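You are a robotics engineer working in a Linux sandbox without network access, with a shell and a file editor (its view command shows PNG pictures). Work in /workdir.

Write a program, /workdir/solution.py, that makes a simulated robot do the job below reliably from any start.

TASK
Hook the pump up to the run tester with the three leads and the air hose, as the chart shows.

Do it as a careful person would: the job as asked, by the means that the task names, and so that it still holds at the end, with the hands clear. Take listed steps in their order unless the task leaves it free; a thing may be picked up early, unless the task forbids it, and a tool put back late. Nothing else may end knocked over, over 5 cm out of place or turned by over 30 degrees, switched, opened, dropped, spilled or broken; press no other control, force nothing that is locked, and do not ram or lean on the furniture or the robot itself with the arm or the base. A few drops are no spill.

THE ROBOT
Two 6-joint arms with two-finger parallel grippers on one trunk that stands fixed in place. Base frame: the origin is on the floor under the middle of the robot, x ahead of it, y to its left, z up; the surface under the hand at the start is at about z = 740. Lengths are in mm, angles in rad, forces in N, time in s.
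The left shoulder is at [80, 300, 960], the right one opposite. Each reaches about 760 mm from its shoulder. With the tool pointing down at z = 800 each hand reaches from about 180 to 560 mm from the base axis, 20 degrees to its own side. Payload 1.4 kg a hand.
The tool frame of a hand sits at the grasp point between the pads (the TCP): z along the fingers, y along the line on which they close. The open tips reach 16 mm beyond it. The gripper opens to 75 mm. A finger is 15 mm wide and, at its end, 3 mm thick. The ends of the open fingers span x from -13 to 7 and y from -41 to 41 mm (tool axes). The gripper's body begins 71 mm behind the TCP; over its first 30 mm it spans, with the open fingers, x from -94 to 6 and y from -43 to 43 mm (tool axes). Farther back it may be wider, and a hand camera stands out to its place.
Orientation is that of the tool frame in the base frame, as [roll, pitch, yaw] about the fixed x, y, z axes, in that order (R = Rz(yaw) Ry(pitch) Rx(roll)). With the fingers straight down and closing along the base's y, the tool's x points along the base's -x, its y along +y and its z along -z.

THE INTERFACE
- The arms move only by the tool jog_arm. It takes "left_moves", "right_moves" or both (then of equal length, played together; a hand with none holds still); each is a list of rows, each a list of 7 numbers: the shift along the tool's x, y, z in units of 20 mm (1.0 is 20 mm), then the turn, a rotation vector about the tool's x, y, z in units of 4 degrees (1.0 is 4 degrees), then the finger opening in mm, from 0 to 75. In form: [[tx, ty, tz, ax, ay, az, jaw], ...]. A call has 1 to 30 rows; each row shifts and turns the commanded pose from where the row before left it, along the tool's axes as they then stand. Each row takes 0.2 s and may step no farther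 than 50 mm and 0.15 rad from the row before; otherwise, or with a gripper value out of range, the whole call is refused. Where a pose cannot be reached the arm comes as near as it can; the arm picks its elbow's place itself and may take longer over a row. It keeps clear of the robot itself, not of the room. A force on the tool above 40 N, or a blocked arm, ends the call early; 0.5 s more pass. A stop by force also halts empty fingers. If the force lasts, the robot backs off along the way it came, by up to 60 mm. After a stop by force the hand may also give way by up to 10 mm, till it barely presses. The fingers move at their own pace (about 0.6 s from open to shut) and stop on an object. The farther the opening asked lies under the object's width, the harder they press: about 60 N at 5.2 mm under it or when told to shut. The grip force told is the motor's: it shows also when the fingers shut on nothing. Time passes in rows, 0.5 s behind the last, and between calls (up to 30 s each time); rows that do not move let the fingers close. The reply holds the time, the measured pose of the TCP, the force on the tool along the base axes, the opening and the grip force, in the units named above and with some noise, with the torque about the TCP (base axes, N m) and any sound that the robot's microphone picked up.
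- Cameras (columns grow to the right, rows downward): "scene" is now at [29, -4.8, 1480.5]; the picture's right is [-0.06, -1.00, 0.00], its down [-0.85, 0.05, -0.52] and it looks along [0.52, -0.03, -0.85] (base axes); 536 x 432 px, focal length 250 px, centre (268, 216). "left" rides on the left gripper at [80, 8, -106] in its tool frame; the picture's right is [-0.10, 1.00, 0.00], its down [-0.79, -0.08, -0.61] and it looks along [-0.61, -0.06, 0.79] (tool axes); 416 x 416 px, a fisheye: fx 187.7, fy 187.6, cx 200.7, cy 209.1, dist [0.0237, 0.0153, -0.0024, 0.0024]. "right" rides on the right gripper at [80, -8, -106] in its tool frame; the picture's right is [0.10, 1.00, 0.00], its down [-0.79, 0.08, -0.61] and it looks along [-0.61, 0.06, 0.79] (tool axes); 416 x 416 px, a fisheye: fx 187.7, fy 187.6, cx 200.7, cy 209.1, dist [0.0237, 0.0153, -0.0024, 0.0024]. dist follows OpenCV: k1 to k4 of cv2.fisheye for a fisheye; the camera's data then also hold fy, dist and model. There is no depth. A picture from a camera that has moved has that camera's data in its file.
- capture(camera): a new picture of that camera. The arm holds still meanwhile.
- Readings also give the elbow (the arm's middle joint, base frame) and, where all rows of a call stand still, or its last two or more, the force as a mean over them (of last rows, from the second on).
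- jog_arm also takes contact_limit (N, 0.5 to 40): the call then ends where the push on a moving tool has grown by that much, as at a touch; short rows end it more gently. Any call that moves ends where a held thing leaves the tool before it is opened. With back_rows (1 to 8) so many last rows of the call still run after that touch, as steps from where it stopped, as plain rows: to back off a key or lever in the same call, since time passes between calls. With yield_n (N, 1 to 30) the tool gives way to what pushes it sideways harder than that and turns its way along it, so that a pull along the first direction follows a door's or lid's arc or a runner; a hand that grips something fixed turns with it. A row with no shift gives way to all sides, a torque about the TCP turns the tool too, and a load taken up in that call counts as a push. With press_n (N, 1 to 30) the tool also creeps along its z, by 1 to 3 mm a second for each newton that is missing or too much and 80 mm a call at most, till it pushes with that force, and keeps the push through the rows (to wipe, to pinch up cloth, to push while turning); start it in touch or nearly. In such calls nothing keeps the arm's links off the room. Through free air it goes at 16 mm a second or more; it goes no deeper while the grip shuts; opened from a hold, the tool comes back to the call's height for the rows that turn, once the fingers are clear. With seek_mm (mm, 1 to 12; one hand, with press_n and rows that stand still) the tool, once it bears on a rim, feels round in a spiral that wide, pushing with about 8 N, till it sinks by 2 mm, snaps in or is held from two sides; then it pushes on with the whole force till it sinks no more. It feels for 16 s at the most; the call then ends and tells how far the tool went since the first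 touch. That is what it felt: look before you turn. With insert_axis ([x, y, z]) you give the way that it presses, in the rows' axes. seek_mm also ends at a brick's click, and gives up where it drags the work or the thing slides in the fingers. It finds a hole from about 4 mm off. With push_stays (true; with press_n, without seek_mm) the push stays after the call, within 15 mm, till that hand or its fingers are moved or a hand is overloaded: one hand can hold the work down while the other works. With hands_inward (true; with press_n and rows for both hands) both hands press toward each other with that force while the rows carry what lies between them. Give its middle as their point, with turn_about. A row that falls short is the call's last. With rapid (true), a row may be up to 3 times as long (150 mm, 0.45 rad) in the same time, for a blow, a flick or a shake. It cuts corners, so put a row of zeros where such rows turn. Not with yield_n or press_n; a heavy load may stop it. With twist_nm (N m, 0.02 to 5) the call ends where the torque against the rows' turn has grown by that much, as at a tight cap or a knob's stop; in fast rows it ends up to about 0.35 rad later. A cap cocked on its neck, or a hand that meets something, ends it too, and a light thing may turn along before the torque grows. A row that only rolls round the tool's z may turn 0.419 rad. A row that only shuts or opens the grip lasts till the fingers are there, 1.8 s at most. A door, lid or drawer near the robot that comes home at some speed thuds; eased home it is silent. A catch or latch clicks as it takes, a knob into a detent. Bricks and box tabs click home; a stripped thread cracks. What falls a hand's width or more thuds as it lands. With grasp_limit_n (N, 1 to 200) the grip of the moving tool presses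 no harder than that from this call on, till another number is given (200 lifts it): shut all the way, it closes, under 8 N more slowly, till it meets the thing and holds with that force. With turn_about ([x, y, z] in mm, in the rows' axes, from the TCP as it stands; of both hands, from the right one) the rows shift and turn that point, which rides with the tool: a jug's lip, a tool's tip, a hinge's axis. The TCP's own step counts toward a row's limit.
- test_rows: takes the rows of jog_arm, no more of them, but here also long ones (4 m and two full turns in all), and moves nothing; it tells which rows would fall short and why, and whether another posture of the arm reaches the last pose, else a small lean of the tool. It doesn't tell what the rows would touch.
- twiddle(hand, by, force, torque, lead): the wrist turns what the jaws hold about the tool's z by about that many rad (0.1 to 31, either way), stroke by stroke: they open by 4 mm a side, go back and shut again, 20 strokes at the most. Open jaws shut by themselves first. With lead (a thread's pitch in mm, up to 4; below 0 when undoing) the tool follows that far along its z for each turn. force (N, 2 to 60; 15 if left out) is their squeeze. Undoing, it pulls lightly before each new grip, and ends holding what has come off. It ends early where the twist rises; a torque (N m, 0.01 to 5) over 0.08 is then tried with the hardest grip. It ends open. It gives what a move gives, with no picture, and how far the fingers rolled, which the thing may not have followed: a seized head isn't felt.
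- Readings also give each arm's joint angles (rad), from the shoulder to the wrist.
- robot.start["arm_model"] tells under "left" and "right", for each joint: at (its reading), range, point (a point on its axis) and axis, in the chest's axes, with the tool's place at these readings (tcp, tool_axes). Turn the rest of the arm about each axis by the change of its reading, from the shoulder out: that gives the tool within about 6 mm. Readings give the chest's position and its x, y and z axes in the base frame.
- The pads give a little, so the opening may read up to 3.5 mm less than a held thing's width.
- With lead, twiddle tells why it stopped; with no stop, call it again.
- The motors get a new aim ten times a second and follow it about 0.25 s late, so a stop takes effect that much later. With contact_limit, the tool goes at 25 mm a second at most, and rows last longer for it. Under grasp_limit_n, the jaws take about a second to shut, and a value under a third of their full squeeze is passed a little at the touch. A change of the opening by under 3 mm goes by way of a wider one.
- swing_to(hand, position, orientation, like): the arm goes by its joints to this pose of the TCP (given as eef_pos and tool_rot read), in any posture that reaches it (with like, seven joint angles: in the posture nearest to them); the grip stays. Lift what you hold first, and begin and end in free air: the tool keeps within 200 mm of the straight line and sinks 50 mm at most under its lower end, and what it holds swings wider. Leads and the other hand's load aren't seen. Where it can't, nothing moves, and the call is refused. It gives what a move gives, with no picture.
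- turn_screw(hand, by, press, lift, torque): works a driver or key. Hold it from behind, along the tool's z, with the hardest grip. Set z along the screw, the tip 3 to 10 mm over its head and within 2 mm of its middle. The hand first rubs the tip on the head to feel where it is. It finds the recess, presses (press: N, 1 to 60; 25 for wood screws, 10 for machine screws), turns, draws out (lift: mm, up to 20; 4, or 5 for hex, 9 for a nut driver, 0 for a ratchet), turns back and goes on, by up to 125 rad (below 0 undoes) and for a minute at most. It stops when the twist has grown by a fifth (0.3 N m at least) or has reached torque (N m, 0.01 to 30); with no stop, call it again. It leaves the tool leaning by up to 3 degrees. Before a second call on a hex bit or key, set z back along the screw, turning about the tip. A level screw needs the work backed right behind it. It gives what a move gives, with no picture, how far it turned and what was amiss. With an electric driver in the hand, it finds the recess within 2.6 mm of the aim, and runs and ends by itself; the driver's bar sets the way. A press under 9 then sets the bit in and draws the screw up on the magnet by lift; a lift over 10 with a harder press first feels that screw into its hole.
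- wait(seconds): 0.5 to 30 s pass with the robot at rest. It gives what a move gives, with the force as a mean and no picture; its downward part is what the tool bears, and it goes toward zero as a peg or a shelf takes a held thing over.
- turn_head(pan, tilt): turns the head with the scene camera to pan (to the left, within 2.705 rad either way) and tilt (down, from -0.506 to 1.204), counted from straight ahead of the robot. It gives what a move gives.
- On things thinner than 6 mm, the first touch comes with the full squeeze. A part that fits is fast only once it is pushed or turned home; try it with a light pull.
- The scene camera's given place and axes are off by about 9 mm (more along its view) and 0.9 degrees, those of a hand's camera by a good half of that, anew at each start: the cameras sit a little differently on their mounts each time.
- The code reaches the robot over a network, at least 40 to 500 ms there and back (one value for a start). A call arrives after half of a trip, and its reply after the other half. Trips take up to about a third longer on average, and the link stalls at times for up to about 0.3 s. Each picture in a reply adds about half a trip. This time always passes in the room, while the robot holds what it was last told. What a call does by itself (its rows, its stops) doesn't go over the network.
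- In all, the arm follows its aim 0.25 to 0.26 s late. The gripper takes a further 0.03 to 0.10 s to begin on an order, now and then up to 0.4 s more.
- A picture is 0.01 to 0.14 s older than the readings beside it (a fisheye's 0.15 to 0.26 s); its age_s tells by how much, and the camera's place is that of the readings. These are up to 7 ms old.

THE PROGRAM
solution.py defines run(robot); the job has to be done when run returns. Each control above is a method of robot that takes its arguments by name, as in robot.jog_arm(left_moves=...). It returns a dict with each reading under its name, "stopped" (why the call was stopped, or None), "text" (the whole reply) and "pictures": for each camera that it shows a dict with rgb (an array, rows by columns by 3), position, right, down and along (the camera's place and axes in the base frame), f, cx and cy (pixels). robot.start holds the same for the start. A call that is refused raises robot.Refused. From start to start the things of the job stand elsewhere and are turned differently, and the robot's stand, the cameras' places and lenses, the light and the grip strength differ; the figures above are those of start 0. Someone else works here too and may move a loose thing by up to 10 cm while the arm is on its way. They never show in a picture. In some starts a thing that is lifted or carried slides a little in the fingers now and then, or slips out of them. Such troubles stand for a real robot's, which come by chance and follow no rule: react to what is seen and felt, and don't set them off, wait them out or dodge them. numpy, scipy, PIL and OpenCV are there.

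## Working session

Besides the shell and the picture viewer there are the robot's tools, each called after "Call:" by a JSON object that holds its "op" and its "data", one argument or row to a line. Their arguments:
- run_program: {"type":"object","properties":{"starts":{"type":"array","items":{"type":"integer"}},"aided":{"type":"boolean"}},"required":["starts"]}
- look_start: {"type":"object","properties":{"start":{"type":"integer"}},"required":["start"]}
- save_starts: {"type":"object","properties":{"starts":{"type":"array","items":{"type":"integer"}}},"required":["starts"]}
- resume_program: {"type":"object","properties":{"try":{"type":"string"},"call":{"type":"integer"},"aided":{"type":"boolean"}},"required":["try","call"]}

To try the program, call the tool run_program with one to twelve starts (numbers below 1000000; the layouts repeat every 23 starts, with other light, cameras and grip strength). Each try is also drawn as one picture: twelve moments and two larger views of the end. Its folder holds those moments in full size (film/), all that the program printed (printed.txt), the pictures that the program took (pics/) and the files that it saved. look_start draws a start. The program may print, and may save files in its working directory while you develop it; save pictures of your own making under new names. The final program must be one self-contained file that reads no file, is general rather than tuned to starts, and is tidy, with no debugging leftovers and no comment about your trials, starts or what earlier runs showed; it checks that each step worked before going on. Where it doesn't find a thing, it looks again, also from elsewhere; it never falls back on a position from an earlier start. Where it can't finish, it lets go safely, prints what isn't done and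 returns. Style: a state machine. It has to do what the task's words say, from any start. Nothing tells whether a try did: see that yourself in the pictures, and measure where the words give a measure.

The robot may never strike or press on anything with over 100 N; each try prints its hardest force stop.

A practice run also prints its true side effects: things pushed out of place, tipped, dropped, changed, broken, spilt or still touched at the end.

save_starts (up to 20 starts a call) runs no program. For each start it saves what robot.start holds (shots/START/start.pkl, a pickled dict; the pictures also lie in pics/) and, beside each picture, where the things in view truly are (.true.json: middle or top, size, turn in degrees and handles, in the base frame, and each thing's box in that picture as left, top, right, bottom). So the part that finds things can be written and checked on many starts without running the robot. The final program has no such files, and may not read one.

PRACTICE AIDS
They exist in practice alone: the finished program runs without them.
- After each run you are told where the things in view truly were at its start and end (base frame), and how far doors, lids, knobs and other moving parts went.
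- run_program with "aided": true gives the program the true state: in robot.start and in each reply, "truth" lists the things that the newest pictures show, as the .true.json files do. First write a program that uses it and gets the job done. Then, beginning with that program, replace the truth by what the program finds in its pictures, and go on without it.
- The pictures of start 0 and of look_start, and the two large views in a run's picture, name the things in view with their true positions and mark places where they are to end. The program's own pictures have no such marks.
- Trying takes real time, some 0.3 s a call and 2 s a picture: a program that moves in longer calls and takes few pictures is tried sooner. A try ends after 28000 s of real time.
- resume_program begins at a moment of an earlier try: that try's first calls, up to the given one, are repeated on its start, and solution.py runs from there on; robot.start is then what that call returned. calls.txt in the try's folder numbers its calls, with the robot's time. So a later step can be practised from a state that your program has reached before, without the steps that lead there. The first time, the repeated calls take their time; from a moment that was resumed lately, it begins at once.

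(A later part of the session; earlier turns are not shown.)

```bash
cd /workdir && ls -la src dev | head -100 && wc -l src/*.py && cat src/a_head.py src/b_geom.py src/c_panel.py
```

```text
dev:
total 229212
drwxr-xr-x 4 agent agent     4096 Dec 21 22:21 .
drwxr-xr-x 9 agent agent     4096 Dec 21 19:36 ..
drwxr-xr-x 2 agent agent     4096 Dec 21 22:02 __pycache__
-rw-r--r-- 1 agent agent      706 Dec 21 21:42 ana_k.py
-rw-r--r-- 1 agent agent      929 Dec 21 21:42 ana_k2.py
-rw-r--r-- 1 agent agent     1143 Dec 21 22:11 brief.py
-rw-r--r-- 1 agent agent      193 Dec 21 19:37 build.py
-rw-r--r-- 1 agent agent    63193 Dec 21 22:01 core.py
-rw-r--r-- 1 agent agent     5218 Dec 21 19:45 exp1.py
-rw-r--r-- 1 agent agent     1530 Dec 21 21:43 exp_ins.py
-rw-r--r-- 1 agent agent     1686 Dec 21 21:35 exp_k.py
-rw-r--r-- 1 agent agent     3036 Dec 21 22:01 exp_obs.py
-rw-r--r-- 1 agent agent     1235 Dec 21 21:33 harness.py
-rw-r--r-- 1 agent agent 94309435 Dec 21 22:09 held.pkl
-rw-r--r-- 1 agent agent     1565 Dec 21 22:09 held.py
-rw-r--r-- 1 agent agent     1646 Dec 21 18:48 kin.py
-rw-r--r-- 1 agent agent     3732 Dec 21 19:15 lib.py
-rwxr-xr-x 1 agent agent      219 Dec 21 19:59 mk.sh
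-rw-r--r-- 1 agent agent      897 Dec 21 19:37 mktpl.py
-rw-r--r-- 1 agent agent      706 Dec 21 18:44 mont.py
-rw-r--r-- 1 agent agent     4070 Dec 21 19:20 panel.py
-rw-r--r-- 1 agent agent     1468 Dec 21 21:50 restore.py
-rw-r--r-- 1 agent agent  1039830 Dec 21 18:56 seed.pkl
-rw-r--r-- 1 agent agent      822 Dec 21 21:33 show.py
drwxr-xr-x 2 agent agent     4096 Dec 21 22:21 src_v1
-rw-r--r-- 1 agent agent     1095 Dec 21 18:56 t1.py
-rw-r--r-- 1 agent agent     1678 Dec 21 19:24 t10.py
-rw-r--r-- 1 agent agent     4190 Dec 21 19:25 t11.py
-rw-r--r-- 1 agent agent      896 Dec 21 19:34 t12.py
-rw-r--r-- 1 agent agent      621 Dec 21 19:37 t13.py
-rw-r--r-- 1 agent agent      844 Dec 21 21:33 t14.py
-rw-r--r-- 1 agent agent     1281 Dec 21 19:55 t15.py
-rw-r--r-- 1 agent agent     1384 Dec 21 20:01 t16.py
-rw-r--r-- 1 agent agent     1816 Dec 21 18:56 t2.py
-rw-r--r-- 1 agent agent      888 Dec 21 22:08 t20.py
-rw-r--r-- 1 agent agent     2042 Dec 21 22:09 t21.py
-rw-r--r-- 1 agent agent      485 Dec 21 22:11 t22.py
-rw-r--r-- 1 agent agent      529 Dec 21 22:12 t23.py
-rw-r--r-- 1 agent agent     1091 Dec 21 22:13 t24.py
-rw-r--r-- 1 agent agent     1080 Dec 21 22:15 t25.py
-rw-r--r-- 1 agent agent     3119 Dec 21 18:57 t3.py
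-rw-r--r-- 1 agent agent     1221 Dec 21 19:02 t4.py
-rw-r--r-- 1 agent agent     3622 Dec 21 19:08 t5.py
-rw-r--r-- 1 agent agent     1057 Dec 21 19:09 t6.py
-rw-r--r-- 1 agent agent     1697 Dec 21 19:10 t7.py
-rw-r--r-- 1 agent agent     1532 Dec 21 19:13 t8.py
-rw-r--r-- 1 agent agent     2947 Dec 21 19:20 t9.py
-rw-r--r-- 1 agent agent 52829617 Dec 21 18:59 tpl1.pkl
-rw-r--r-- 1 agent agent      542 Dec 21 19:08 tplH.pkl
-rw-r--r-- 1 agent agent 40421528 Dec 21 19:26 tpl_pump.pkl
-rw-r--r-- 1 agent agent 45838890 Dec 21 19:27 tpl_tester.pkl
-rw-r--r-- 1 agent agent     3253 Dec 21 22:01 trace_job.py

src:
total 100
drwxr-xr-x 2 agent agent  4096 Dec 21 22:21 .
drwxr-xr-x 9 agent agent  4096 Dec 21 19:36 ..
-rw-r--r-- 1 agent agent   451 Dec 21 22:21 a_head.py
-rw-r--r-- 1 agent agent  6837 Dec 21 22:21 b_geom.py
-rw-r--r-- 1 agent agent  4543 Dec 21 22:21 c_panel.py
-rw-r--r-- 1 agent agent  9878 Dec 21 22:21 d_plugs.py
-rw-r--r-- 1 agent agent 12680 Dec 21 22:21 e_arm.py
-rw-r--r-- 1 agent agent  8717 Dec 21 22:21 f_plan.py
-rw-r--r-- 1 agent agent 18209 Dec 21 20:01 g_job.py
-rw-r--r-- 1 agent agent  7521 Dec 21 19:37 y_faces.py
-rw-r--r-- 1 agent agent    39 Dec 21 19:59 z_run.py
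   16 src/a_head.py
  171 src/b_geom.py
   83 src/c_panel.py
  193 src/d_plugs.py
  254 src/e_arm.py
  151 src/f_plan.py
  367 src/g_job.py
   72 src/y_faces.py
    4 src/z_run.py
 1311 total
"""Hook a pump up to a run tester with three leads and an air hose.

Poses are 4 x 4 matrices in the base frame (mm).  A plug's frame lies at its
shoulder, a socket's at its mouth; both have x along the way in and z up.
"""
import base64
import re
from dataclasses import dataclass, field
from itertools import product

import cv2
import numpy as np
from scipy.optimize import least_squares
from scipy.spatial.transform import Rotation

TABLE = 740.0


# ---------------------------------------------------------------- geometry

def shift(x=0.0, y=0.0, z=0.0):
    pose = np.eye(4)
    pose[:3, 3] = x, y, z
    return pose


def turn(x=0.0, y=0.0, z=0.0):
    """The pose that turns by this rotation vector, in degrees."""
    pose = np.eye(4)
    pose[:3, :3] = Rotation.from_rotvec([x, y, z], degrees=True).as_matrix()
    return pose


def rotvec(pose):
    return Rotation.from_matrix(pose[..., :3, :3]).as_rotvec(degrees=True)


def inv(pose):
    return np.linalg.inv(pose)


def carry(pose, points):
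    return np.asarray(points, float) @ np.swapaxes(pose[..., :3, :3], -1, -2) + (
        pose[..., None, :3, 3] if pose.ndim > 2 else pose[:3, 3])


def from_axes(axes, place):
    left, _, right = np.linalg.svd(np.array(axes, float).T)
    pose = shift(*place)
    pose[:3, :3] = left @ right
    return pose


def heading(pose):
    return np.degrees(np.arctan2(pose[1, 0], pose[0, 0]))


def distance(a, b):
    return np.linalg.norm(a[:3, 3] - b[:3, 3])


def hand(lean=0.0, roll=0.0):
    """Tool axes for fingers that lean toward x, rolled about x, camera behind."""
    return turn(x=roll) @ turn(y=-lean) @ np.diag([-1.0, 1.0, -1.0, 1.0])


def line(a, b, step, least=0):
    """Poses on the straight way from a (left out) to b, at most step apart."""
    spin = rotvec(inv(a) @ b)
    count = int(max(distance(a, b) / step, np.linalg.norm(spin) / 6, least)) + 1
    return np.array([shift(*(b - a)[:3, 3] * part) @ a @ turn(*spin * part)
                     for part in np.arange(1, count + 1) / count])


def apart(poses, pose):
    """The distance of each pose from another one, seen from above."""
    return np.linalg.norm(poses[..., :2, 3] - pose[:2, 3], axis=-1)


def shaded(eyes, points, solids):
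    """Whether a solid stands in each line of sight.  Solids are (frame, boxes)."""
    hit = False
    for frame, boxes in solids:
        start = carry(inv(frame), eyes)[..., None]
        ray = carry(inv(frame), points)[..., None] - start + 1e-9
        for box in np.reshape(boxes, (-1, 3, 2)):
            ends = (box - start) / ray
            hit = hit | (np.maximum(ends.min(-1).max(-1), 0) < np.minimum(ends.max(-1).min(-1), 1))
    return hit


class Chain:
    """Kinematics of one arm, for many postures at once."""
    JOINTS = [0, 1, 3, 4, 5, 6]

    def __init__(self, model, chest):
        self.zero, self.limits, point, axis = (
            np.array(model[key], float)[self.JOINTS] for key in ('at', 'range', 'point', 'axis'))
        self.point = point + chest
        self.axis = axis / np.linalg.norm(axis, axis=1, keepdims=True)
        self.skew = np.cross(np.eye(3), self.axis[:, None])
        self.tool = from_axes(model['tool_axes'], np.add(model['tcp'], chest))

    def links(self, angles):
        """Tool poses, and a point on each joint's axis and that axis."""
        change = (np.atleast_2d(angles) - self.zero)[..., None, None]
        steps = np.tile(np.eye(4), (len(change), 6, 1, 1))
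        steps[..., :3, :3] += np.sin(change) * self.skew + (1 - np.cos(change)) * (self.skew @ self.skew)
        steps[..., :3, 3] = self.point - (steps[..., :3, :3] @ self.point[..., None])[..., 0]
        for joint in range(1, 6):
            steps[:, joint] = steps[:, joint - 1] @ steps[:, joint]
        points = (steps[..., :3, :3] @ self.point[..., None])[..., 0] + steps[..., :3, 3]
        axes = (steps[..., :3, :3] @ self.axis[..., None])[..., 0]
        return steps[:, 5] @ self.tool, points, axes

    def forward(self, angles):
        poses = self.links(angles)[0]
        return poses if np.ndim(angles) > 1 else poses[0]

    def solve(self, poses, seed=None):
        """Joint angles for each pose, and whether they reach it."""
        wrist = carry(poses, [[0, 0, -166]])[:, 0] - self.point[0]
        angles = np.tile([0.0, 0.6, 1.4, 0.5, 1.57, 0.0], (len(poses), 1))
        angles[:, 0] = np.arctan2(wrist[:, 1], wrist[:, 0]) * self.axis[0, 2]
        if seed is not None:
            angles[:] = seed
        miss = np.full(len(poses), np.inf)
        busy = np.arange(len(poses))
        for _ in range(30):
            tool, points, axes = self.links(angles[busy])
            goal = poses[busy]
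            error = np.hstack([goal[:, :3, 3] - tool[:, :3, 3],
                               150 * np.radians(rotvec(goal[:, :3, :3] @ tool[:, :3, :3].transpose(0, 2, 1)))])
            miss[busy] = np.linalg.norm(error, axis=1)
            slope = np.concatenate([np.cross(axes, tool[:, None, :3, 3] - points), 150 * axes], 2)
            step = np.linalg.solve(slope @ slope.transpose(0, 2, 1) + 10 * np.eye(6), slope @ error[..., None])[..., 0]
            step /= np.maximum(1, np.abs(step).max(1, keepdims=True) / 0.5)
            angles[busy] = np.clip(angles[busy] + step, self.limits[:, 0] - 0.15, self.limits[:, 1] + 0.15)
            busy = busy[miss[busy] > 0.02]
            if not len(busy):
                break
        return angles, miss < 0.5

    def room(self, angles):
        """How far the joint nearest to its stop is from it."""
        return np.minimum(angles - self.limits[:, 0], self.limits[:, 1] - angles).min(-1)


# ------------------------------------------------------------------ cameras

class View:
    """A picture with its lens and the camera's pose."""

    def __init__(self, picture):
        self.rgb = picture['rgb'].astype(np.float32)
        self.pose = from_axes([picture[key] for key in ('right', 'down', 'along')], picture['position'])
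        self.focal = np.array([picture['f'], picture.get('fy', picture['f'])])
        self.centre = np.array([picture['cx'], picture['cy']])
        self.fisheye = picture.get('dist')
        self.free = np.ones(self.rgb.shape[:2], np.float32)

    def image_of(self, local):
        """Pixels of points given in the camera's axes."""
        if self.fisheye is None:
            return self.centre + self.focal * local[..., :2] / np.maximum(local[..., 2:], 1)
        radius = np.linalg.norm(local[..., :2], axis=-1, keepdims=True) + 1e-9
        angle = np.arctan2(radius, local[..., 2:])
        bent = angle * np.polyval([*self.fisheye[::-1], 1], angle ** 2)
        return self.centre + self.focal * local[..., :2] * bent / radius

    def pixels(self, points):
        return self.image_of(carry(inv(self.pose), points))

    def sample(self, image, points, blend=cv2.INTER_LINEAR):
        """What an image of this view shows at a 2D array of points."""
        return cv2.remap(image, self.pixels(points).astype(np.float32), None, blend)

    def pixel_size(self, point):
        return np.linalg.norm(point - self.pose[:3, 3]) / self.focal[0]


def blur(image, sigma):
    return cv2.GaussianBlur(image, (0, 0), sigma) if sigma > 0.2 else image


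def gray(rgb):
    return rgb @ np.array([0.3, 0.59, 0.11], np.float32)


# ------------------------------------------------------------------- panels

class Panel:
    """A front panel.  Its frame is that of its leftmost socket."""

    def __init__(self, face, left, top, sockets, height, solids):
        picture = cv2.imdecode(np.frombuffer(base64.b64decode(face), np.uint8), cv2.IMREAD_COLOR)
        self.rgb = picture[..., ::-1].astype(np.float32)
        self.left, self.top, self.sockets, self.height, self.solids = left, top, sockets, height, solids
        self.points = self.grid(1)
        self.middle = self.points.mean((0, 1))
        self.pose = None

    def grid(self, step, wide=0, high=0):
        rows, columns = self.rgb.shape[:2]
        z, y = np.meshgrid(self.top - np.arange(-high, rows + high, step),
                           self.left - np.arange(-wide, columns + wide, step), indexing='ij')
        return np.stack([np.zeros_like(y), y, z], -1).astype(float)

    def search(self, view, guesses, wide, high):
        """The best match within wide and high of any guessed pose, and its score."""
        size = view.pixel_size(guesses[len(guesses) // 2][:3, 3])
        step = max(2, int(size))
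        face = blur(self.rgb, 0.8 * size)[::step, ::step]
        points = self.grid(step, wide, high)
        best = -1, None
        for guess in guesses:
            scores = cv2.matchTemplate(view.sample(view.rgb, carry(guess, points)), face, cv2.TM_CCOEFF_NORMED)
            _, score, _, (column, row) = cv2.minMaxLoc(scores)
            if score > best[0]:
                best = score, guess @ shift(0, wide - column * step, high - row * step)
        return best

    def align(self, view, pose, blurs, trust=0.0):
        """Fit the face to the picture; trust holds its turn near the given one."""
        start = pose
        for sigma in blurs:
            image = blur(gray(view.rgb), sigma)
            size = view.pixel_size(carry(pose, self.middle))
            face = blur(gray(self.rgb), np.sqrt(max(0, (sigma ** 2 + 0.4) * size ** 2 - 0.4)))
            down, across = np.gradient(face)
            ridge = cv2.Laplacian(blur(face, 0.8), -1)
            weights = np.ones_like(face)
            for _ in range(12):
                world = carry(pose, self.points)
                seen = view.sample(view.free, world) > 0.99
                if seen.mean() < 0.15:
                    return pose, 0.0
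                points, value, weight = self.points[seen], face[seen], weights[seen]
                found = view.sample(image, world, cv2.INTER_CUBIC)[seen]
                plane = np.column_stack([np.ones(len(points)), points[:, 1:] / 100])
                light = np.column_stack([plane * value[:, None], plane, ridge[seen]])
                for _ in range(2):
                    gains = np.linalg.lstsq(light * weight[:, None], found * weight, rcond=None)[0]
                    error = found - light @ gains
                    spread = 2.2 * np.median(np.abs(error)) + 0.12 * abs(gains[0]) * value.std() + 0.1
                    weight = 1 / (1 + (error / spread) ** 2)
                weights[seen] = weight
                sight = points - (inv(pose) @ view.pose)[:3, 3]
                slope = np.column_stack([np.zeros(len(points)), across[seen], down[seen]])
                slope[:, 0] = -(slope * sight).sum(1) / sight[:, 0]
                slope *= (plane @ gains[:3])[:, None]
                system = np.hstack([slope, np.radians(np.cross(points, slope)), light]) * (weight / spread)[:, None]
                hold = trust * np.eye(3, system.shape[1], 3)
                step = np.linalg.lstsq(np.vstack([system, hold]),
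                                       np.r_[error * weight / spread, trust * rotvec(inv(pose) @ start)], rcond=None)[0]
                pose = pose @ shift(*step[:3]) @ turn(*step[3:6])
                if np.abs(step[:6]).max() < 0.02:
                    break
        covariance = np.cov(found, value, aweights=weight)
        match = covariance[0, 1] / np.sqrt(covariance[0, 0] * covariance[1, 1] + 1e-9)
        return pose, match


def make_panels():
    """Solids are boxes in the panel's frame: x from, to, y from, to, z from, to."""
    pump = Panel(PUMP_FACE, 18, 33, {'U1': 0, 'U2': 28, 'Z2': 56, 'OUT': 88}, 60,
                 [(0, 120, -110, 20, -60, 36), (-10, 125, -162, 62, -60, -46), (8, 120, -160, 52, -60, 170)])
    tester = Panel(TESTER_FACE, 32, 84, {'START': 0, 'LINE': 36, 'NEUTRAL': 72, 'FLOW': 120}, 62,
                   [(0, 190, -158, 36, -62, 90), (15, 110, 30, 60, -62, 0)])
    return pump, tester
```

```bash
cd /workdir && cat src/d_plugs.py
```

```text
# -------------------------------------------------------------------- leads

PIN = 14.0
MAT = np.array([65, 120, 115], np.float32)
MAT_HUE = np.array([-0.478, -0.043], np.float32)


@dataclass(eq=False)
class Lead:
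    """A lead or hose: its hue beside the mat's, its plugs' outline and its two sockets."""
    name: str
    hue: tuple
    outline: tuple
    labels: dict
    plugged: set = field(default_factory=set)
    phantoms: list = field(default_factory=list)
    setbacks: int = 0

    @property
    def radius(self):
        return max(self.outline[1])

    @property
    def thickness(self):
        return 2 * self.outline[1][-1]

    @property
    def wanting(self):
        return [panel for panel in self.labels if panel not in self.plugged]

    def socket(self, panel):
        return panel.pose @ shift(y=-panel.sockets[self.labels[panel]])

    def tint(self, hues):
        """From 0 to 1: how much of this lead's colour each pixel holds."""
        ratio = (hues[..., 0] + 1j * hues[..., 1]) / complex(*self.hue)
        share = np.clip(1.5 * ratio.real - 0.25, 0, 1) * np.clip(2.2 - np.abs(np.angle(ratio)) / 0.17, 0, 1)
        return share.astype(np.float32)


def make_leads(pump, tester):
    """The chart.  An outline is the radius at distances behind the shoulder."""
    banana = (0, 24, 28, 36, 38), (6.5, 6.5, 3, 3, 2)
    coupling = (0, 4, 5, 17, 18, 24, 27, 36), (6.5, 6.5, 8, 8, 6.5, 6.5, 4, 3.5)
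    return [Lead('red lead', (1.35, 0.07), banana, {pump: 'U1', tester: 'LINE'}),
            Lead('blue lead', (0.19, 0.76), banana, {pump: 'U2', tester: 'NEUTRAL'}),
            Lead('purple lead', (0.68, 0.6), banana, {pump: 'Z2', tester: 'START'}),
            Lead('air hose', (0.41, -0.72), coupling, {pump: 'OUT', tester: 'FLOW'})]


def hues_of(rgb):
    """Each pixel's colour, less its brightness, counted from the mat's."""
    return (rgb[..., [0, 2]] - rgb[..., 1:2]) / (rgb.mean(-1, keepdims=True) + 15) - MAT_HUE


def corners(box):
    return np.array(list(product(*np.reshape(box, (3, 2)))), float)


def filled(vertices):
    """Points on all the lines between the corners of a convex part."""
    first, second = np.triu_indices(len(vertices), 1)
    part = np.array([0.25, 0.5, 0.75])[:, None, None]
    points = np.vstack([vertices, *(vertices[first] * part + vertices[second] * (1 - part))])
    return points[np.sort(np.unique(np.round(points / 12), axis=0, return_index=True)[1])]


def blot(mask, pixels):
    cv2.fillConvexPoly(mask, cv2.convexHull(pixels.round().astype(np.int32)), 0)


class Ground:
    """A piece of the table as a view shows it, seen from above at 1 px a mm."""

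    def __init__(self, view, low, high, leads, solids):
        self.view, self.low = view, np.round(low)
        y, x = np.mgrid[0:int(high[1] - low[1]), 0:int(high[0] - low[0])]
        points = np.stack([x + self.low[0], y + self.low[1], np.full(x.shape, TABLE + 7)], -1)
        rgb = np.maximum(view.sample(view.rgb, points, cv2.INTER_CUBIC), 0)
        self.seen = view.sample(view.free, points) > 0.99
        green = self.seen & (rgb[..., 1] > 1.3 * rgb[..., 0]) & (np.abs(rgb[..., 2] / (rgb[..., 1] + 1) - 0.96) < 0.2)
        self.balance = MAT / np.median(rgb[green], 0) if green.sum() > 500 else np.ones(3, np.float32)
        rgb *= self.balance
        hues = hues_of(rgb)
        self.tints = {lead: lead.tint(hues) for lead in leads}
        self.cables = np.max(list(self.tints.values()), 0)
        self.metal = np.clip((rgb.min(2) - 75) / 50, 0, 1)
        self.things = (blur(np.linalg.norm(hues, axis=2), 1) > 0.17).astype(np.float32)
        hidden = shaded(view.pose[:3, 3], points[::3, ::3], solids)
        self.open = blur(cv2.resize(1 - hidden.astype(np.float32), x.shape[::-1]), 7)

    def at(self, image, points, beyond=0.0):
        """What a map holds at a 2D array of points."""
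        return cv2.remap(image, (points[..., :2] - self.low).astype(np.float32), None, cv2.INTER_LINEAR,
                         borderValue=beyond)

    def space(self, lead=None):
        """The distance from the nearest thing, leaving out a lead."""
        taken = self.things > 0.5
        if lead:
            taken &= cv2.dilate(self.tints[lead], np.ones((9, 9))) < 0.2
        return cv2.distanceTransform((~taken & self.seen).astype(np.uint8), cv2.DIST_L2, 5)

    def crowding(self, handle, width, opening):
        """From 0 to 1: how much cable lies where the fingertips would come down and close."""
        near = width / 2 + 1.5 + self.view.pixel_size(handle[:3, 3])
        along, across = np.mgrid[-26:-2:2, near:max(near, opening / 2 + 4) + 0.1:1]
        shares = [self.at(self.cables, carry(handle, np.stack([along, side * across, 0 * along], -1))).mean()
                  for side in (1, -1)]
        return min(1.0, 3 * max(shares))

    def plugs(self, lead):
        """The lead's plugs that lie here, as (score, pose), the best first."""
        smooth = blur(self.tints[lead], 4.5)
        peaks = (smooth == cv2.dilate(smooth, np.ones((15, 15)))) & (smooth > 0.33) & (self.open > 0.25)
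        found = []
        for row, column in sorted(np.argwhere(peaks), key=lambda peak: -smooth[tuple(peak)])[:25]:
            found.append(self.fit_plug(lead, self.low + [column, row]))
        kept = []
        for score, pose in sorted(found, key=lambda plug: -plug[0]):
            if score > 0.45 and all(distance(pose @ shift(-12), other @ shift(-12)) > 11 for _, other in kept):
                kept.append((score, pose))
        return kept

    def fit_plug(self, lead, middle):
        """The best match of a plug near a place; where other cables cross, a misfit counts less."""
        tint = self.tints[lead]
        plain = 1 - 0.7 * (self.cables - tint)
        across, along = np.mgrid[-12:12.1:1.5, -42:16.1:1.5]
        soft = np.hypot(0.55 * self.view.pixel_size(np.r_[middle, TABLE]), 0.5) / 1.5
        radius = np.interp(-along, *lead.outline)
        body = blur(np.clip((radius - np.abs(across)) / 1.5 + 0.5, 0, 1) * np.clip(0.5 - along / 1.5, 0, 1), soft).ravel()
        pin = blur(((np.abs(across) < 2.5) & (along > 1) & (along < PIN)).astype(float), soft).ravel()
        pin = pin / pin.sum() - (along.ravel() > 0) / (along > 0).sum()
        weights = np.where((np.abs(across) > lead.radius + 1) | (along < -36), 0.45, 1 + (along > 2)).ravel()
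        local = (along + 12 + 1j * across).ravel()
        place, angle = complex(*middle), 0.0
        for reach, angles in ((5, np.arange(0, 360, 15)), (2.4, np.arange(-9, 10, 3)), (0.8, np.arange(-3, 4))):
            steps = np.linspace(-reach, reach, 5)
            places, angles = (a.ravel() for a in np.meshgrid(place + (steps + 1j * steps[:, None]), angle + angles))
            points = places[:, None] + np.exp(1j * np.radians(angles))[:, None] * local
            points = np.stack([points.real, points.imag], -1)
            misfit = (self.at(tint, points) - body) ** 2 * self.at(plain, points, 1.0)
            scores = (0.85 - misfit @ weights / (body ** 2 @ weights)
                      + np.clip(self.at(self.metal, points) @ pin, 0, 0.5) * 0.5)
            best = scores.argmax()
            place, angle = places[best], angles[best]
        return scores[best], shift(place.real, place.imag, TABLE + lead.radius) @ turn(z=angle) @ shift(12)

    def strands(self, lead):
        """Handles along the lead's cable: poses like those of a plug lying in its place."""
        tint = blur(self.tints[lead], 1.5) * (self.open > 0.9)
        down, across = np.gradient(tint)
        double = blur(across ** 2 - down ** 2, 6) + 2j * blur(across * down, 6)
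        straight = np.abs(double) > 0.6 * blur(across ** 2 + down ** 2, 6)
        middles = np.argwhere((tint > 0.25) & straight & (tint >= cv2.dilate(tint, np.ones((3, 3))) - 0.03))
        kept = []
        for row, column in sorted(middles, key=lambda middle: -tint[tuple(middle)]):
            if all(np.hypot(row - other[0], column - other[1]) > 22 for other in kept):
                kept.append((row, column))
        return [shift(*self.low + [column, row], TABLE + lead.thickness / 2)
                @ turn(z=np.angle(double[row, column], deg=True) / 2 + 90) @ shift(12) for row, column in kept]


def seat_of(view, balance, lead, plug):
    """How a held plug lies off its expected pose, by its outline from behind; None if it is not there."""
    z, y = np.mgrid[20:-20:-0.25, 15:-15:-0.25]
    rgb = view.sample(view.rgb, carry(plug, np.stack([0 * z - 12, y, z], -1)), cv2.INTER_CUBIC)
    rgb, core = np.maximum(rgb, 0) * balance, np.hypot(y, z + 1) < 6
    if lead.tint(hues_of(rgb))[core].mean() < 0.3:
        return None
    colour = np.add(lead.hue, MAT_HUE)
    share = (rgb[..., [0, 2]] - rgb[..., 1:2]) @ colour / (colour @ colour) / (rgb.mean(-1) + 40)
    share = np.clip(share / max(np.percentile(share[core], 30), 0.1), 0, 1).astype(np.float32)
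    eye = (inv(plug) @ view.pose)[:3, 3]
    z, y, along = z[24:-24, 12:-12, None], y[24:-24, 12:-12, None], np.arange(0, 30, 2)
    best = -1, None
    for pitch in range(-16, 23, 2):
        tilted = shift(-12) @ turn(y=pitch) @ shift(12)
        sights = carry(tilted, np.outer(along, [-1, 0, 0])) - eye
        scales = (-12 - eye[0]) / sights[:, 0]
        discs = eye + sights * scales[:, None]
        outline = (np.interp(along, *lead.outline) * scales - np.hypot(y - discs[:, 1], z - discs[:, 2])).max(-1)
        for inside in (outline - 0.4, outline, outline + 0.4):
            edge = inside * np.exp(-inside ** 2)
            edge = np.where(edge > 0, edge / edge[edge > 0].sum(), -edge / edge[edge < 0].sum())
            _, score, _, (_, row) = cv2.minMaxLoc(cv2.matchTemplate(share, edge.astype(np.float32), cv2.TM_CCORR))
            score -= 0.07 * (pitch != 0)
            if score > best[0]:
                best = score, shift(z=6 - row / 4) @ tilted
    return best[1]
```

```bash
cd /workdir && cat src/e_arm.py
```

```text
# --------------------------------------------------------------------- arms

class Setback(Exception):
    """A step did not work; the job may go on another way."""


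FINGER = np.array([[7, 0, 16], [7, 3, 16], [-8, 0, 16], [-8, 3, 16], [6, 8, -5], [5, 25, -55], [5, 26, -70],
                   [5, 0, -70], [-70, 0, -48], [-88, 0, -66], [-88, 20, -66]], float)
BODY = corners((-94, 6, -46, 46, -105, -67))
EYE = np.array([80.0, 0, -106])
CAMERA = corners((66, 92, -24, 24, -122, -104))
WRIST = corners((-50, 45, -42, 42, -205, -115))
HULL = np.vstack([filled(part) for part in (BODY, CAMERA, WRIST)])
FINGER_HULL = np.vstack([FINGER[:4], filled(FINGER)])
STIFFNESS = 1000 * np.array([80, 80, 80, 10, 10, 10])  # N mm per rad, joint by joint


def fingers(opening):
    return [(FINGER + [0, opening / 2, 0]) * [1, side, 1] for side in (1, -1)]


def lowest(poses, opening):
    """The height of the hand's lowest point over the table."""
    return carry(poses, np.vstack([*fingers(opening), HULL]))[..., 2].min(-1) - TABLE


class Arm:
    """One arm with its camera.  All its poses are true ones, by its calibration."""

    def __init__(self, robot, name):
        self.robot, self.name = robot, name
        self.side = 1 if name == 'left' else -1
        self.chain = Chain(robot.start['arm_model'][name], np.array(robot.start['chest position']))
        self.sightings, self.tips, self.touches = [], [], []
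        self.adjust(np.zeros(13))
        self.balance = np.ones(3, np.float32)
        self.load = np.zeros(6)
        self.sounds = []
        self.note(robot.start)
        self.jaw = min(75.0, self.opening)
        self.parking = shift(200, 540 * self.side, 1000) @ turn(z=55 * self.side) @ hand(20)

    def adjust(self, fit):
        """Take on a calibration: joint offsets, the camera's seat, and the error of its ranges in per cent."""
        self.fit = fit
        self.bias, self.mount, self.stretch = np.radians(fit[:6]), shift(*fit[6:9]) @ turn(*fit[9:12]), fit[12] / 100

    def note(self, reply):
        reading = shift(*reply[self.name + '_eef_pos'])
        reading[:3, :3] = Rotation.from_euler('xyz', reply[self.name + '_tool_rot']).as_matrix()
        self.angles = self.chain.solve(reading[None], np.array(reply[self.name + '_joint angles'])[Chain.JOINTS])[0][0]
        self.opening = reply[self.name + '_opening']
        for heard in re.findall('heard:.*', reply.get('text', '')):
            self.sounds += re.findall('snap|click|pop', heard)

    @property
    def pose(self):
        return self.chain.forward(self.angles + self.bias)

    @property
    def latched(self):
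        return bool(self.sounds) and self.sounds[-1] != 'pop'

    def solve(self, poses):
        """Joint readings for true poses, and their room to the stops (below 0: out of reach)."""
        angles, reached = self.chain.solve(np.asarray(poses))
        angles -= self.bias
        return angles, np.where(reached, self.chain.room(angles), -1)

    def jog(self, rows, **options):
        reply = self.robot.jog_arm(**{self.name + '_moves': rows}, **options)
        self.note(reply)
        return reply['stopped']

    def still(self, count):
        return [[0.0] * 6 + [self.jaw]] * count

    def follow(self, postures, **options):
        """Go through these postures; tells why the arm stopped early, if it did."""
        poses = self.chain.forward(np.vstack([self.angles + self.load, postures]))
        steps = inv(poses[:-1]) @ poses[1:]
        rows = np.column_stack([steps[:, :3, 3] / 20, rotvec(steps) / 4, np.full(len(steps), self.jaw)]).tolist()
        rows += self.still(0 if options else 1)
        self.load = np.zeros(6)
        for first in range(0, len(rows), 30):
            stopped = self.jog(rows[first:first + 30], **options)
            if stopped:
                return stopped
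        return None

    def straight(self, goal, step, load=0.0):
        """Aims on the straight way to a pose, the last one beyond it by a load."""
        postures, room = self.solve(line(self.pose, goal, step, np.abs(load - self.load).max() / 0.025))
        if room.min() < -0.02:
            raise Setback('the arm does not reach')
        return postures + np.linspace(self.load, load + np.zeros(6), len(postures) + 1)[1:]

    def move(self, goal, step=15):
        stopped = self.follow(self.straight(goal, step))
        if stopped:
            raise Setback(stopped)

    def press(self, goal, force, point):
        """Aim at a pose and, by the give of the joints, beyond it, so as to bear on a point with a force."""
        _, pivots, axes = self.chain.links(self.angles + self.bias)
        aims = self.straight(goal, 4, np.cross(axes[0], point - pivots[0]) @ force / STIFFNESS)
        stopped = self.follow(aims)
        if stopped:
            raise Setback(stopped)
        self.load = aims[-1] - self.angles

    def settle(self, goal, tolerance, tries):
        """Work off what friction has left of the way to a place; a small turn is let be."""
        for _ in range(tries):
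            if distance(self.pose, goal) < tolerance:
                break
            turned = np.abs(rotvec(inv(self.pose) @ goal)).max() > 1
            self.move(goal if turned else shift(*(goal - self.pose)[:3, 3]) @ self.pose)

    def touch_down(self, goal):
        """Sink toward a pose that should put the fingertips on the table; tells how far above it they touch."""
        for _ in range(2):
            self.follow(self.straight(shift(z=-16) @ goal, 4), contact_limit=7)
            if self.pose[2, 3] < goal[2, 3] + 4:
                break
        return self.pose[2, 3] - goal[2, 3]

    def grip(self, opening):
        self.jaw = float(opening)
        self.jog(self.still(2))

    def clearance(self, angles, opening, solids):
        """For each posture the least distance of hand, wrist and forearm from the solids."""
        if not len(angles):
            return np.zeros(0)
        poses, joints, axes = self.chain.links(angles + self.bias)
        blade = FINGER_HULL + [0, opening / 2, 0]
        points = carry(poses, np.vstack([HULL, blade, blade * [1, -1, 1]]))
        balls = np.concatenate([np.linspace(joints[:, 2], joints[:, 3], 6, axis=1),
                                np.linspace(joints[:, 3], joints[:, 4] + 28 * axes[:, 4], 3, axis=1)], 1)
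        radii = np.r_[np.zeros(points.shape[1]), np.full(balls.shape[1], 45)]
        points = np.concatenate([points, balls], 1)
        least = np.full(len(poses), np.inf)
        for frame, boxes in solids:
            local = carry(inv(frame), points).astype(np.float32)
            for box in np.reshape(boxes, (-1, 3, 2)).astype(np.float32):
                gaps = np.maximum(box[:, 0] - local, local - box[:, 1])
                outside = np.linalg.norm(np.maximum(gaps, 0), axis=2) + np.minimum(gaps.max(2), 0)
                least = np.minimum(least, (outside - radii).min(1))
        return least

    def sweep(self, postures, step):
        """Postures on the way through the given ones, near enough for a row each."""
        way = []
        for start, end in zip(postures, postures[1:]):
            poses = self.chain.forward(np.linspace(start, end, 11))
            moves = inv(poses[:-1]) @ poses[1:]
            longest = max(np.linalg.norm(moves[:, :3, 3], axis=1).max() / step,
                          np.linalg.norm(rotvec(moves), axis=1).max() / 6)
            way.extend(np.linspace(start, end, int(10 * longest) + 2)[1:])
        return np.array(way)

    def travel(self, goal, solids, margin=20, step=36, height=100):
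        """Go to a pose through free air, over the cables, by the first of several ways that is clear."""
        ends = np.array([self.pose, goal])
        ends[:, 2, 3] += np.maximum(0, height - lowest(ends, self.jaw))
        home = shift(300, 250 * self.side, 960) @ hand(15)
        raised = [shift(-back, 0, up) @ ends for back, up in ((0, 0), (45, 0), (0, 60), (60, 60), (110, 130), (0, 190))]
        for way in (*raised, *([first, home, last] for first, last in raised), []):
            postures, room = self.solve([*way, goal])
            if room[-1] < 0:
                break
            angles = self.sweep([self.angles, *postures[room >= 0]], step)
            check = np.vstack([self.angles, angles])
            gaps = self.clearance(check, self.jaw, solids)
            heights = lowest(self.chain.forward(check + self.bias), self.jaw)
            if (gaps.min() >= min(margin, gaps[0] - 1, gaps[-1] - 1)
                    and heights.min() >= min(40, heights[0] - 8, heights[-1] - 8)):
                stopped = self.follow(angles)
                if stopped or distance(self.pose, goal) > 25:
                    raise Setback(stopped or 'the arm fell short')
                return
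        raise Setback('no free way')

    def look(self):
        reply = self.robot.capture(camera=self.name)
        self.note(reply)
        view = View(reply['pictures'][self.name])
        view.in_tool = inv(self.chain.forward(self.angles)) @ view.pose
        view.pose = self.pose @ view.in_tool @ self.mount
        for part in (*fingers(self.opening), BODY, WRIST):
            blot(view.free, view.image_of(carry(inv(view.in_tool @ self.mount), filled(part))))
        view.free[np.hypot(*(np.indices(view.free.shape).T - view.centre[::-1]).T) > 208] = 0
        view.free = cv2.erode(view.free, np.ones((7, 7)))
        return view

    def sight_tips(self):
        """Note where the fingertips show against the mat."""
        view = self.look()
        colour = blur(view.rgb - view.rgb.mean(2, keepdims=True), 0.6)
        along, across = np.meshgrid(np.arange(-26, 26, 0.25), np.arange(-22, 22, 0.25), indexing='ij')
        for side in (1, -1):
            tip = np.array([6.5, side * (self.opening / 2 + 1.5), 16])
            end, shaft = view.image_of(carry(inv(view.in_tool @ self.mount), [tip, tip + [0, 2 * side, -12]]))
            ahead = (end - shaft) / np.linalg.norm(end - shaft)
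            aside = np.array([-ahead[1], ahead[0]])
            pixels = end + along[..., None] * ahead + across[..., None] * aside
            patch = np.linalg.norm(cv2.remap(colour, pixels.astype(np.float32), None, cv2.INTER_CUBIC), axis=2)
            level = (np.median(patch[along > 0]) + np.percentile(patch[along < -18], 10)) / 2
            labels = cv2.connectedComponents((patch < level).astype(np.uint8))[1]
            if labels[0].any():
                finger = labels == np.bincount(labels[0][labels[0] > 0]).argmax()
                reach = along[finger].max()
                middle = across[finger & (along > reach - 4)].mean()
                self.tips.append((view, carry(inv(view.in_tool), tip), end + reach * ahead + middle * aside))

    def tip_errors(self):
        if not self.tips:
            return np.zeros((0, 2))
        views, tips, pixels = zip(*self.tips)
        return views[0].image_of(carry(inv(self.mount), tips)) - pixels

    def misfit(self):
        """How far the calibration is from all that was seen and felt, in units of the expected error."""
        parts = [self.fit / [0.7, 0.7, 0.7, 2.5, 2.5, 3, 4, 4, 6, 0.35, 0.35, 0.35, 1.5], self.tip_errors() / 0.5]
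        if self.sightings:
            panels, angles, in_tool, seen = map(np.array, zip(*self.sightings))
            middles = np.array([[panel.middle] for panel in panels])
            seen[:, :3, 3] += self.stretch * carry(seen, middles)[:, 0]
            offsets = (inv([panel.pose for panel in panels]) @ self.chain.forward(angles + self.bias)
                       @ in_tool @ self.mount @ seen)
            parts += [(carry(offsets, middles) - middles) / 0.8, rotvec(offsets) / 0.7]
        if self.touches:
            parts.append(lowest(self.chain.forward(self.touches + self.bias), 22) / 0.8)
        return np.concatenate([part.ravel() for part in parts])


def refit(arms, panels):
    """Fit the calibration of the arms and the places of the panels together."""
    before = [panel.pose for panel in panels]

    def errors(values):
        moves = values[26:].reshape(2, 4)
        for arm, fit in zip(arms, values[:26].reshape(2, 13)):
            arm.adjust(fit.copy())
        for panel, pose, move in zip(panels, before, moves):
            panel.pose = pose @ shift(*move[:3]) @ turn(z=move[3])
        standing = [((panel.pose[2, 3] - TABLE - panel.height) / 2, heading(panel.pose) / 0.5) for panel in panels]
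        return np.concatenate([moves[:, :2].ravel() / 100, *standing, *(arm.misfit() for arm in arms)])

    start = np.concatenate([*(arm.fit for arm in arms), np.zeros(8)])
    errors(least_squares(errors, start, loss='soft_l1', f_scale=1.5, ftol=1e-4).x)
```

```bash
cd /workdir && cat src/f_plan.py
```

```text
# ----------------------------------------------------------------- planning

LEAN = 49  # the hand's body then clears the panel, and its camera the table
TETHER = 350
RUN_UP = shift(-110, 0, 28)
ROBOT = np.eye(4), [(-150, 145, -430, 430, 795, 872), (-20, 130, 235, 365, 870, 1010), (-20, 130, -365, -235, 870, 1010)]
PLACES = np.array([shift(x, y, TABLE) for x in range(282, 480, 28) for y in range(-420, 480, 35)])
HEADINGS = np.array([turn(z=angle) for angle in range(-90, 91, 30)])
SPOTS = (PLACES[:, None] @ HEADINGS[1:-1]).reshape(-1, 4, 4)


@dataclass
class Plan:
    """A grasp and what follows it: 'plug' it into the panel, 'move' it to the target, or 'pull' its cable there."""
    kind: str
    cost: float
    arm: Arm
    handle: np.ndarray
    width: float
    grasp: np.ndarray
    opening: float
    panel: Panel = None
    target: np.ndarray = None


def grasp_for(width, opening, lean, roll=0, flip=0):
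    """The tool in a lying plug's frame: fingertips on the table, beside the middle of its body."""
    axes = turn(z=flip) @ hand(lean, roll)
    up = (turn(z=flip) @ turn(x=roll))[:3, 2]
    low = carry(axes, np.vstack(fingers(opening)))[:, 2].min()
    return shift(*([-12 - 16 * axes[0, 2], 0, 0] - up * (width / 2 + low) / up[2])) @ axes


def strain(arm, poses, opening, solids, margin=5, heights=(0, 45)):
    """The cost of going down to each pose: high near joint stops and solids, infinite beyond."""
    cost = np.zeros(len(poses))
    for height in heights:
        able = np.flatnonzero(np.isfinite(cost))
        if len(able):
            angles, room = arm.solve(shift(z=height) @ poses[able])
            gaps = np.full(len(able), -1.0)
            gaps[room > 0.05] = arm.clearance(angles[room > 0.05], opening, solids)
            cost[able] += np.where(gaps < margin, np.inf,
                                   60 * np.maximum(0, 0.25 - room) + 2.5 * np.maximum(0, 14 - gaps))
    return cost


class Planner:
    """Chooses how to take up a plug, and where to lay one that cannot go to its socket as it lies."""

    def __init__(self, arms, leads, solids):
        grasp = grasp_for(13, 24, LEAN)
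        self.arms, self.failures = arms, []
        self.reach, self.ease = {}, {}
        for arm in arms:
            for lead in leads:
                for panel in lead.labels:
                    pose = lead.socket(panel) @ grasp
                    able = (arm.solve([shift(20, 0, 20) @ pose])[1][0] > 0.3
                            and np.isfinite(strain(arm, pose[None], 20, solids)[0]))
                    self.reach[arm, lead, panel] = 0.03 * abs(pose[1, 3] - 300 * arm.side) if able else np.inf
            poses = shift(z=6.5) @ PLACES[:, None] @ HEADINGS @ grasp
            costs = strain(arm, poses.reshape(-1, 4, 4), 24, solids, 25).reshape(len(PLACES), -1)
            swung = np.minimum(costs, 35)
            self.ease[arm] = (costs[:, 1:-1] + swung[:, :-2] + swung[:, 2:]).ravel()
        self.scene = self.solids = None

    def penalty(self, kind, handle):
        return 45 * sum(kind == failed and distance(handle, place) < 40 for failed, place in self.failures)

    def tension(self, lead, targets, overhang=0):
        """How far each target is beyond the easy reach of a lead that is plugged in at its other end."""
        return sum(np.maximum(0, apart(targets, lead.socket(panel)) + overhang - TETHER) for panel in lead.plugged)

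    def spots(self, lead, plug):
        """For each spot, how poor a place it is to lay this plug."""
        outline = carry(SPOTS, [[x, 0, 0] for x in (8, -12, -30)])
        others, anything = (self.scene.at(self.scene.space(but), outline).min(1) for but in (lead, None))
        ease = np.min([self.ease[arm] + self.reach[arm, lead, panel] for arm in self.arms for panel in lead.wanting], 0)
        return (2 * np.maximum(0, 36 - others) + 0.5 * np.maximum(0, 36 - anything) + np.where(others < 8, np.inf, 0)
                + 0.04 * apart(SPOTS, plug) + 1.5 * self.tension(lead, SPOTS)
                + np.where(np.isfinite(ease), ease, 150 + 0.2 * np.abs(SPOTS[:, 1, 3])))

    def choose(self, lead, plugs, arms, ground):
        """The cheapest plan for any of these plugs with any of these arms, or None."""
        plans = []
        for least, options in ((-10, self.plugging), (25, self.moving), (85, self.pulling)):
            if all(plan.cost > least for plan in plans):
                plans += [plan for plug in plugs for plan in options(lead, plug, arms, ground, least)]
        return min((plan for plan in plans if np.isfinite(plan.cost)), key=lambda plan: plan.cost, default=None)

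    def plugging(self, lead, plug, arms, ground, base):
        width = 2 * lead.radius
        for arm, play in product(arms, (7, 11)):
            panel = min(lead.wanting, key=lambda panel: self.reach[arm, lead, panel])
            grasp = grasp_for(width, width + play, LEAN)
            cost = (base + self.reach[arm, lead, panel] + strain(arm, (plug @ grasp)[None], width + play, self.solids)[0]
                    + (11 - play) + 140 * ground.crowding(plug, width, width + play) + self.penalty('plug', plug))
            yield Plan('plug', cost, arm, plug, width, grasp, width + play, panel)

    def moving(self, lead, plug, arms, ground, base):
        width = 2 * lead.radius
        targets = shift(z=lead.radius) @ SPOTS
        costs = (base + self.spots(lead, plug) + 100 * (apart(SPOTS, plug) < 20) + self.penalty('move', plug)
                 + 110 * ground.crowding(plug, width, width + 8) + 0.05 * np.abs(rotvec(inv(plug) @ targets)[:, 2]))
        for arm in arms:
            for cost, grasp in self.grasps(arm, plug, width, width + 8, (0, 18, -18))[:5]:
                total, target = self.landing(arm, grasp, targets, costs, RUN_UP)
                yield Plan('move', cost + total, arm, plug, width, grasp, width + 8, target=target)

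    def pulling(self, lead, plug, arms, ground, base):
        """Plans that pinch the cable behind a plug and draw the plug out by it."""
        width, opening, handles = lead.thickness, lead.thickness + 14, []
        for handle in ground.strands(lead):
            behind, aside = np.abs((inv(plug) @ handle @ shift(-12))[:2, 3])
            if np.hypot(behind, aside) > 52 and all(apart(handle, lead.socket(panel)) > 150 for panel in lead.plugged):
                cost = base + 0.08 * behind + 0.3 * aside + 110 * ground.crowding(handle, width, opening)
                handles.append((cost + self.penalty('pull', handle), handle))
        space = self.scene.space(lead)
        for cost, handle in sorted(handles, key=lambda pair: pair[0])[:12]:
            length, gaps = apart(handle, plug), apart(PLACES, plug) + 1
            trailing = PLACES[:, :3, 3] + (plug - PLACES)[:, :3, 3] * (length / gaps)[:, None]
            room = self.scene.at(space, np.stack([trailing, PLACES[:, :3, 3]], 1))
            targets = np.tile(handle, (len(PLACES), 1, 1))
            targets[:, :2, 3] = PLACES[:, :2, 3]
            costs = (cost + 0.5 * np.abs(gaps - length - 110) + np.maximum(0, [55, 20] - room).sum(1)
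                     + 0.5 * np.maximum(0, np.abs(trailing[:, 0] - 375) - 60) + 1.5 * self.tension(lead, targets, length))
            for arm in arms:
                for taking, grasp in self.grasps(arm, handle, width, opening, (0,))[:1]:
                    total, target = self.landing(arm, grasp, targets, costs)
                    yield Plan('pull', taking + total, arm, handle, width, grasp, opening, target=target)

    def grasps(self, arm, handle, width, opening, rolls):
        """The ways for an arm to take a handle, as (cost, grasp), the best first."""
        ways = list(product((0, 25, -20, LEAN), rolls, (0, 180)))
        grasps = np.array([grasp_for(width, opening, *way) for way in ways])
        costs = strain(arm, handle @ grasps, opening, self.solids) + [2 * abs(roll) + abs(lean) / 20 for lean, roll, _ in ways]
        return [(costs[way], grasps[way]) for way in np.argsort(costs) if np.isfinite(costs[way])]

    def landing(self, arm, grasp, targets, costs, approach=None):
        """The best of the targets for what an arm holds, as (cost, target)."""
        near = np.linalg.norm(targets[:, :2, 3] - arm.chain.point[0, :2], axis=1) < 620
        best = np.argsort(np.where(near, costs, np.inf))[:20 if approach is None else 90]
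        costs, targets = costs[best], targets[best]
        costs += strain(arm, targets @ grasp, 22, self.solids, 15)
        if approach is not None:
            costs += strain(arm, targets @ approach @ grasp, 22, self.solids, 20, (0,))
            costs += 0.5 * np.maximum(0, 270 - (targets @ approach)[:, 0, 3])
        return costs.min(), targets[costs.argmin()]
```

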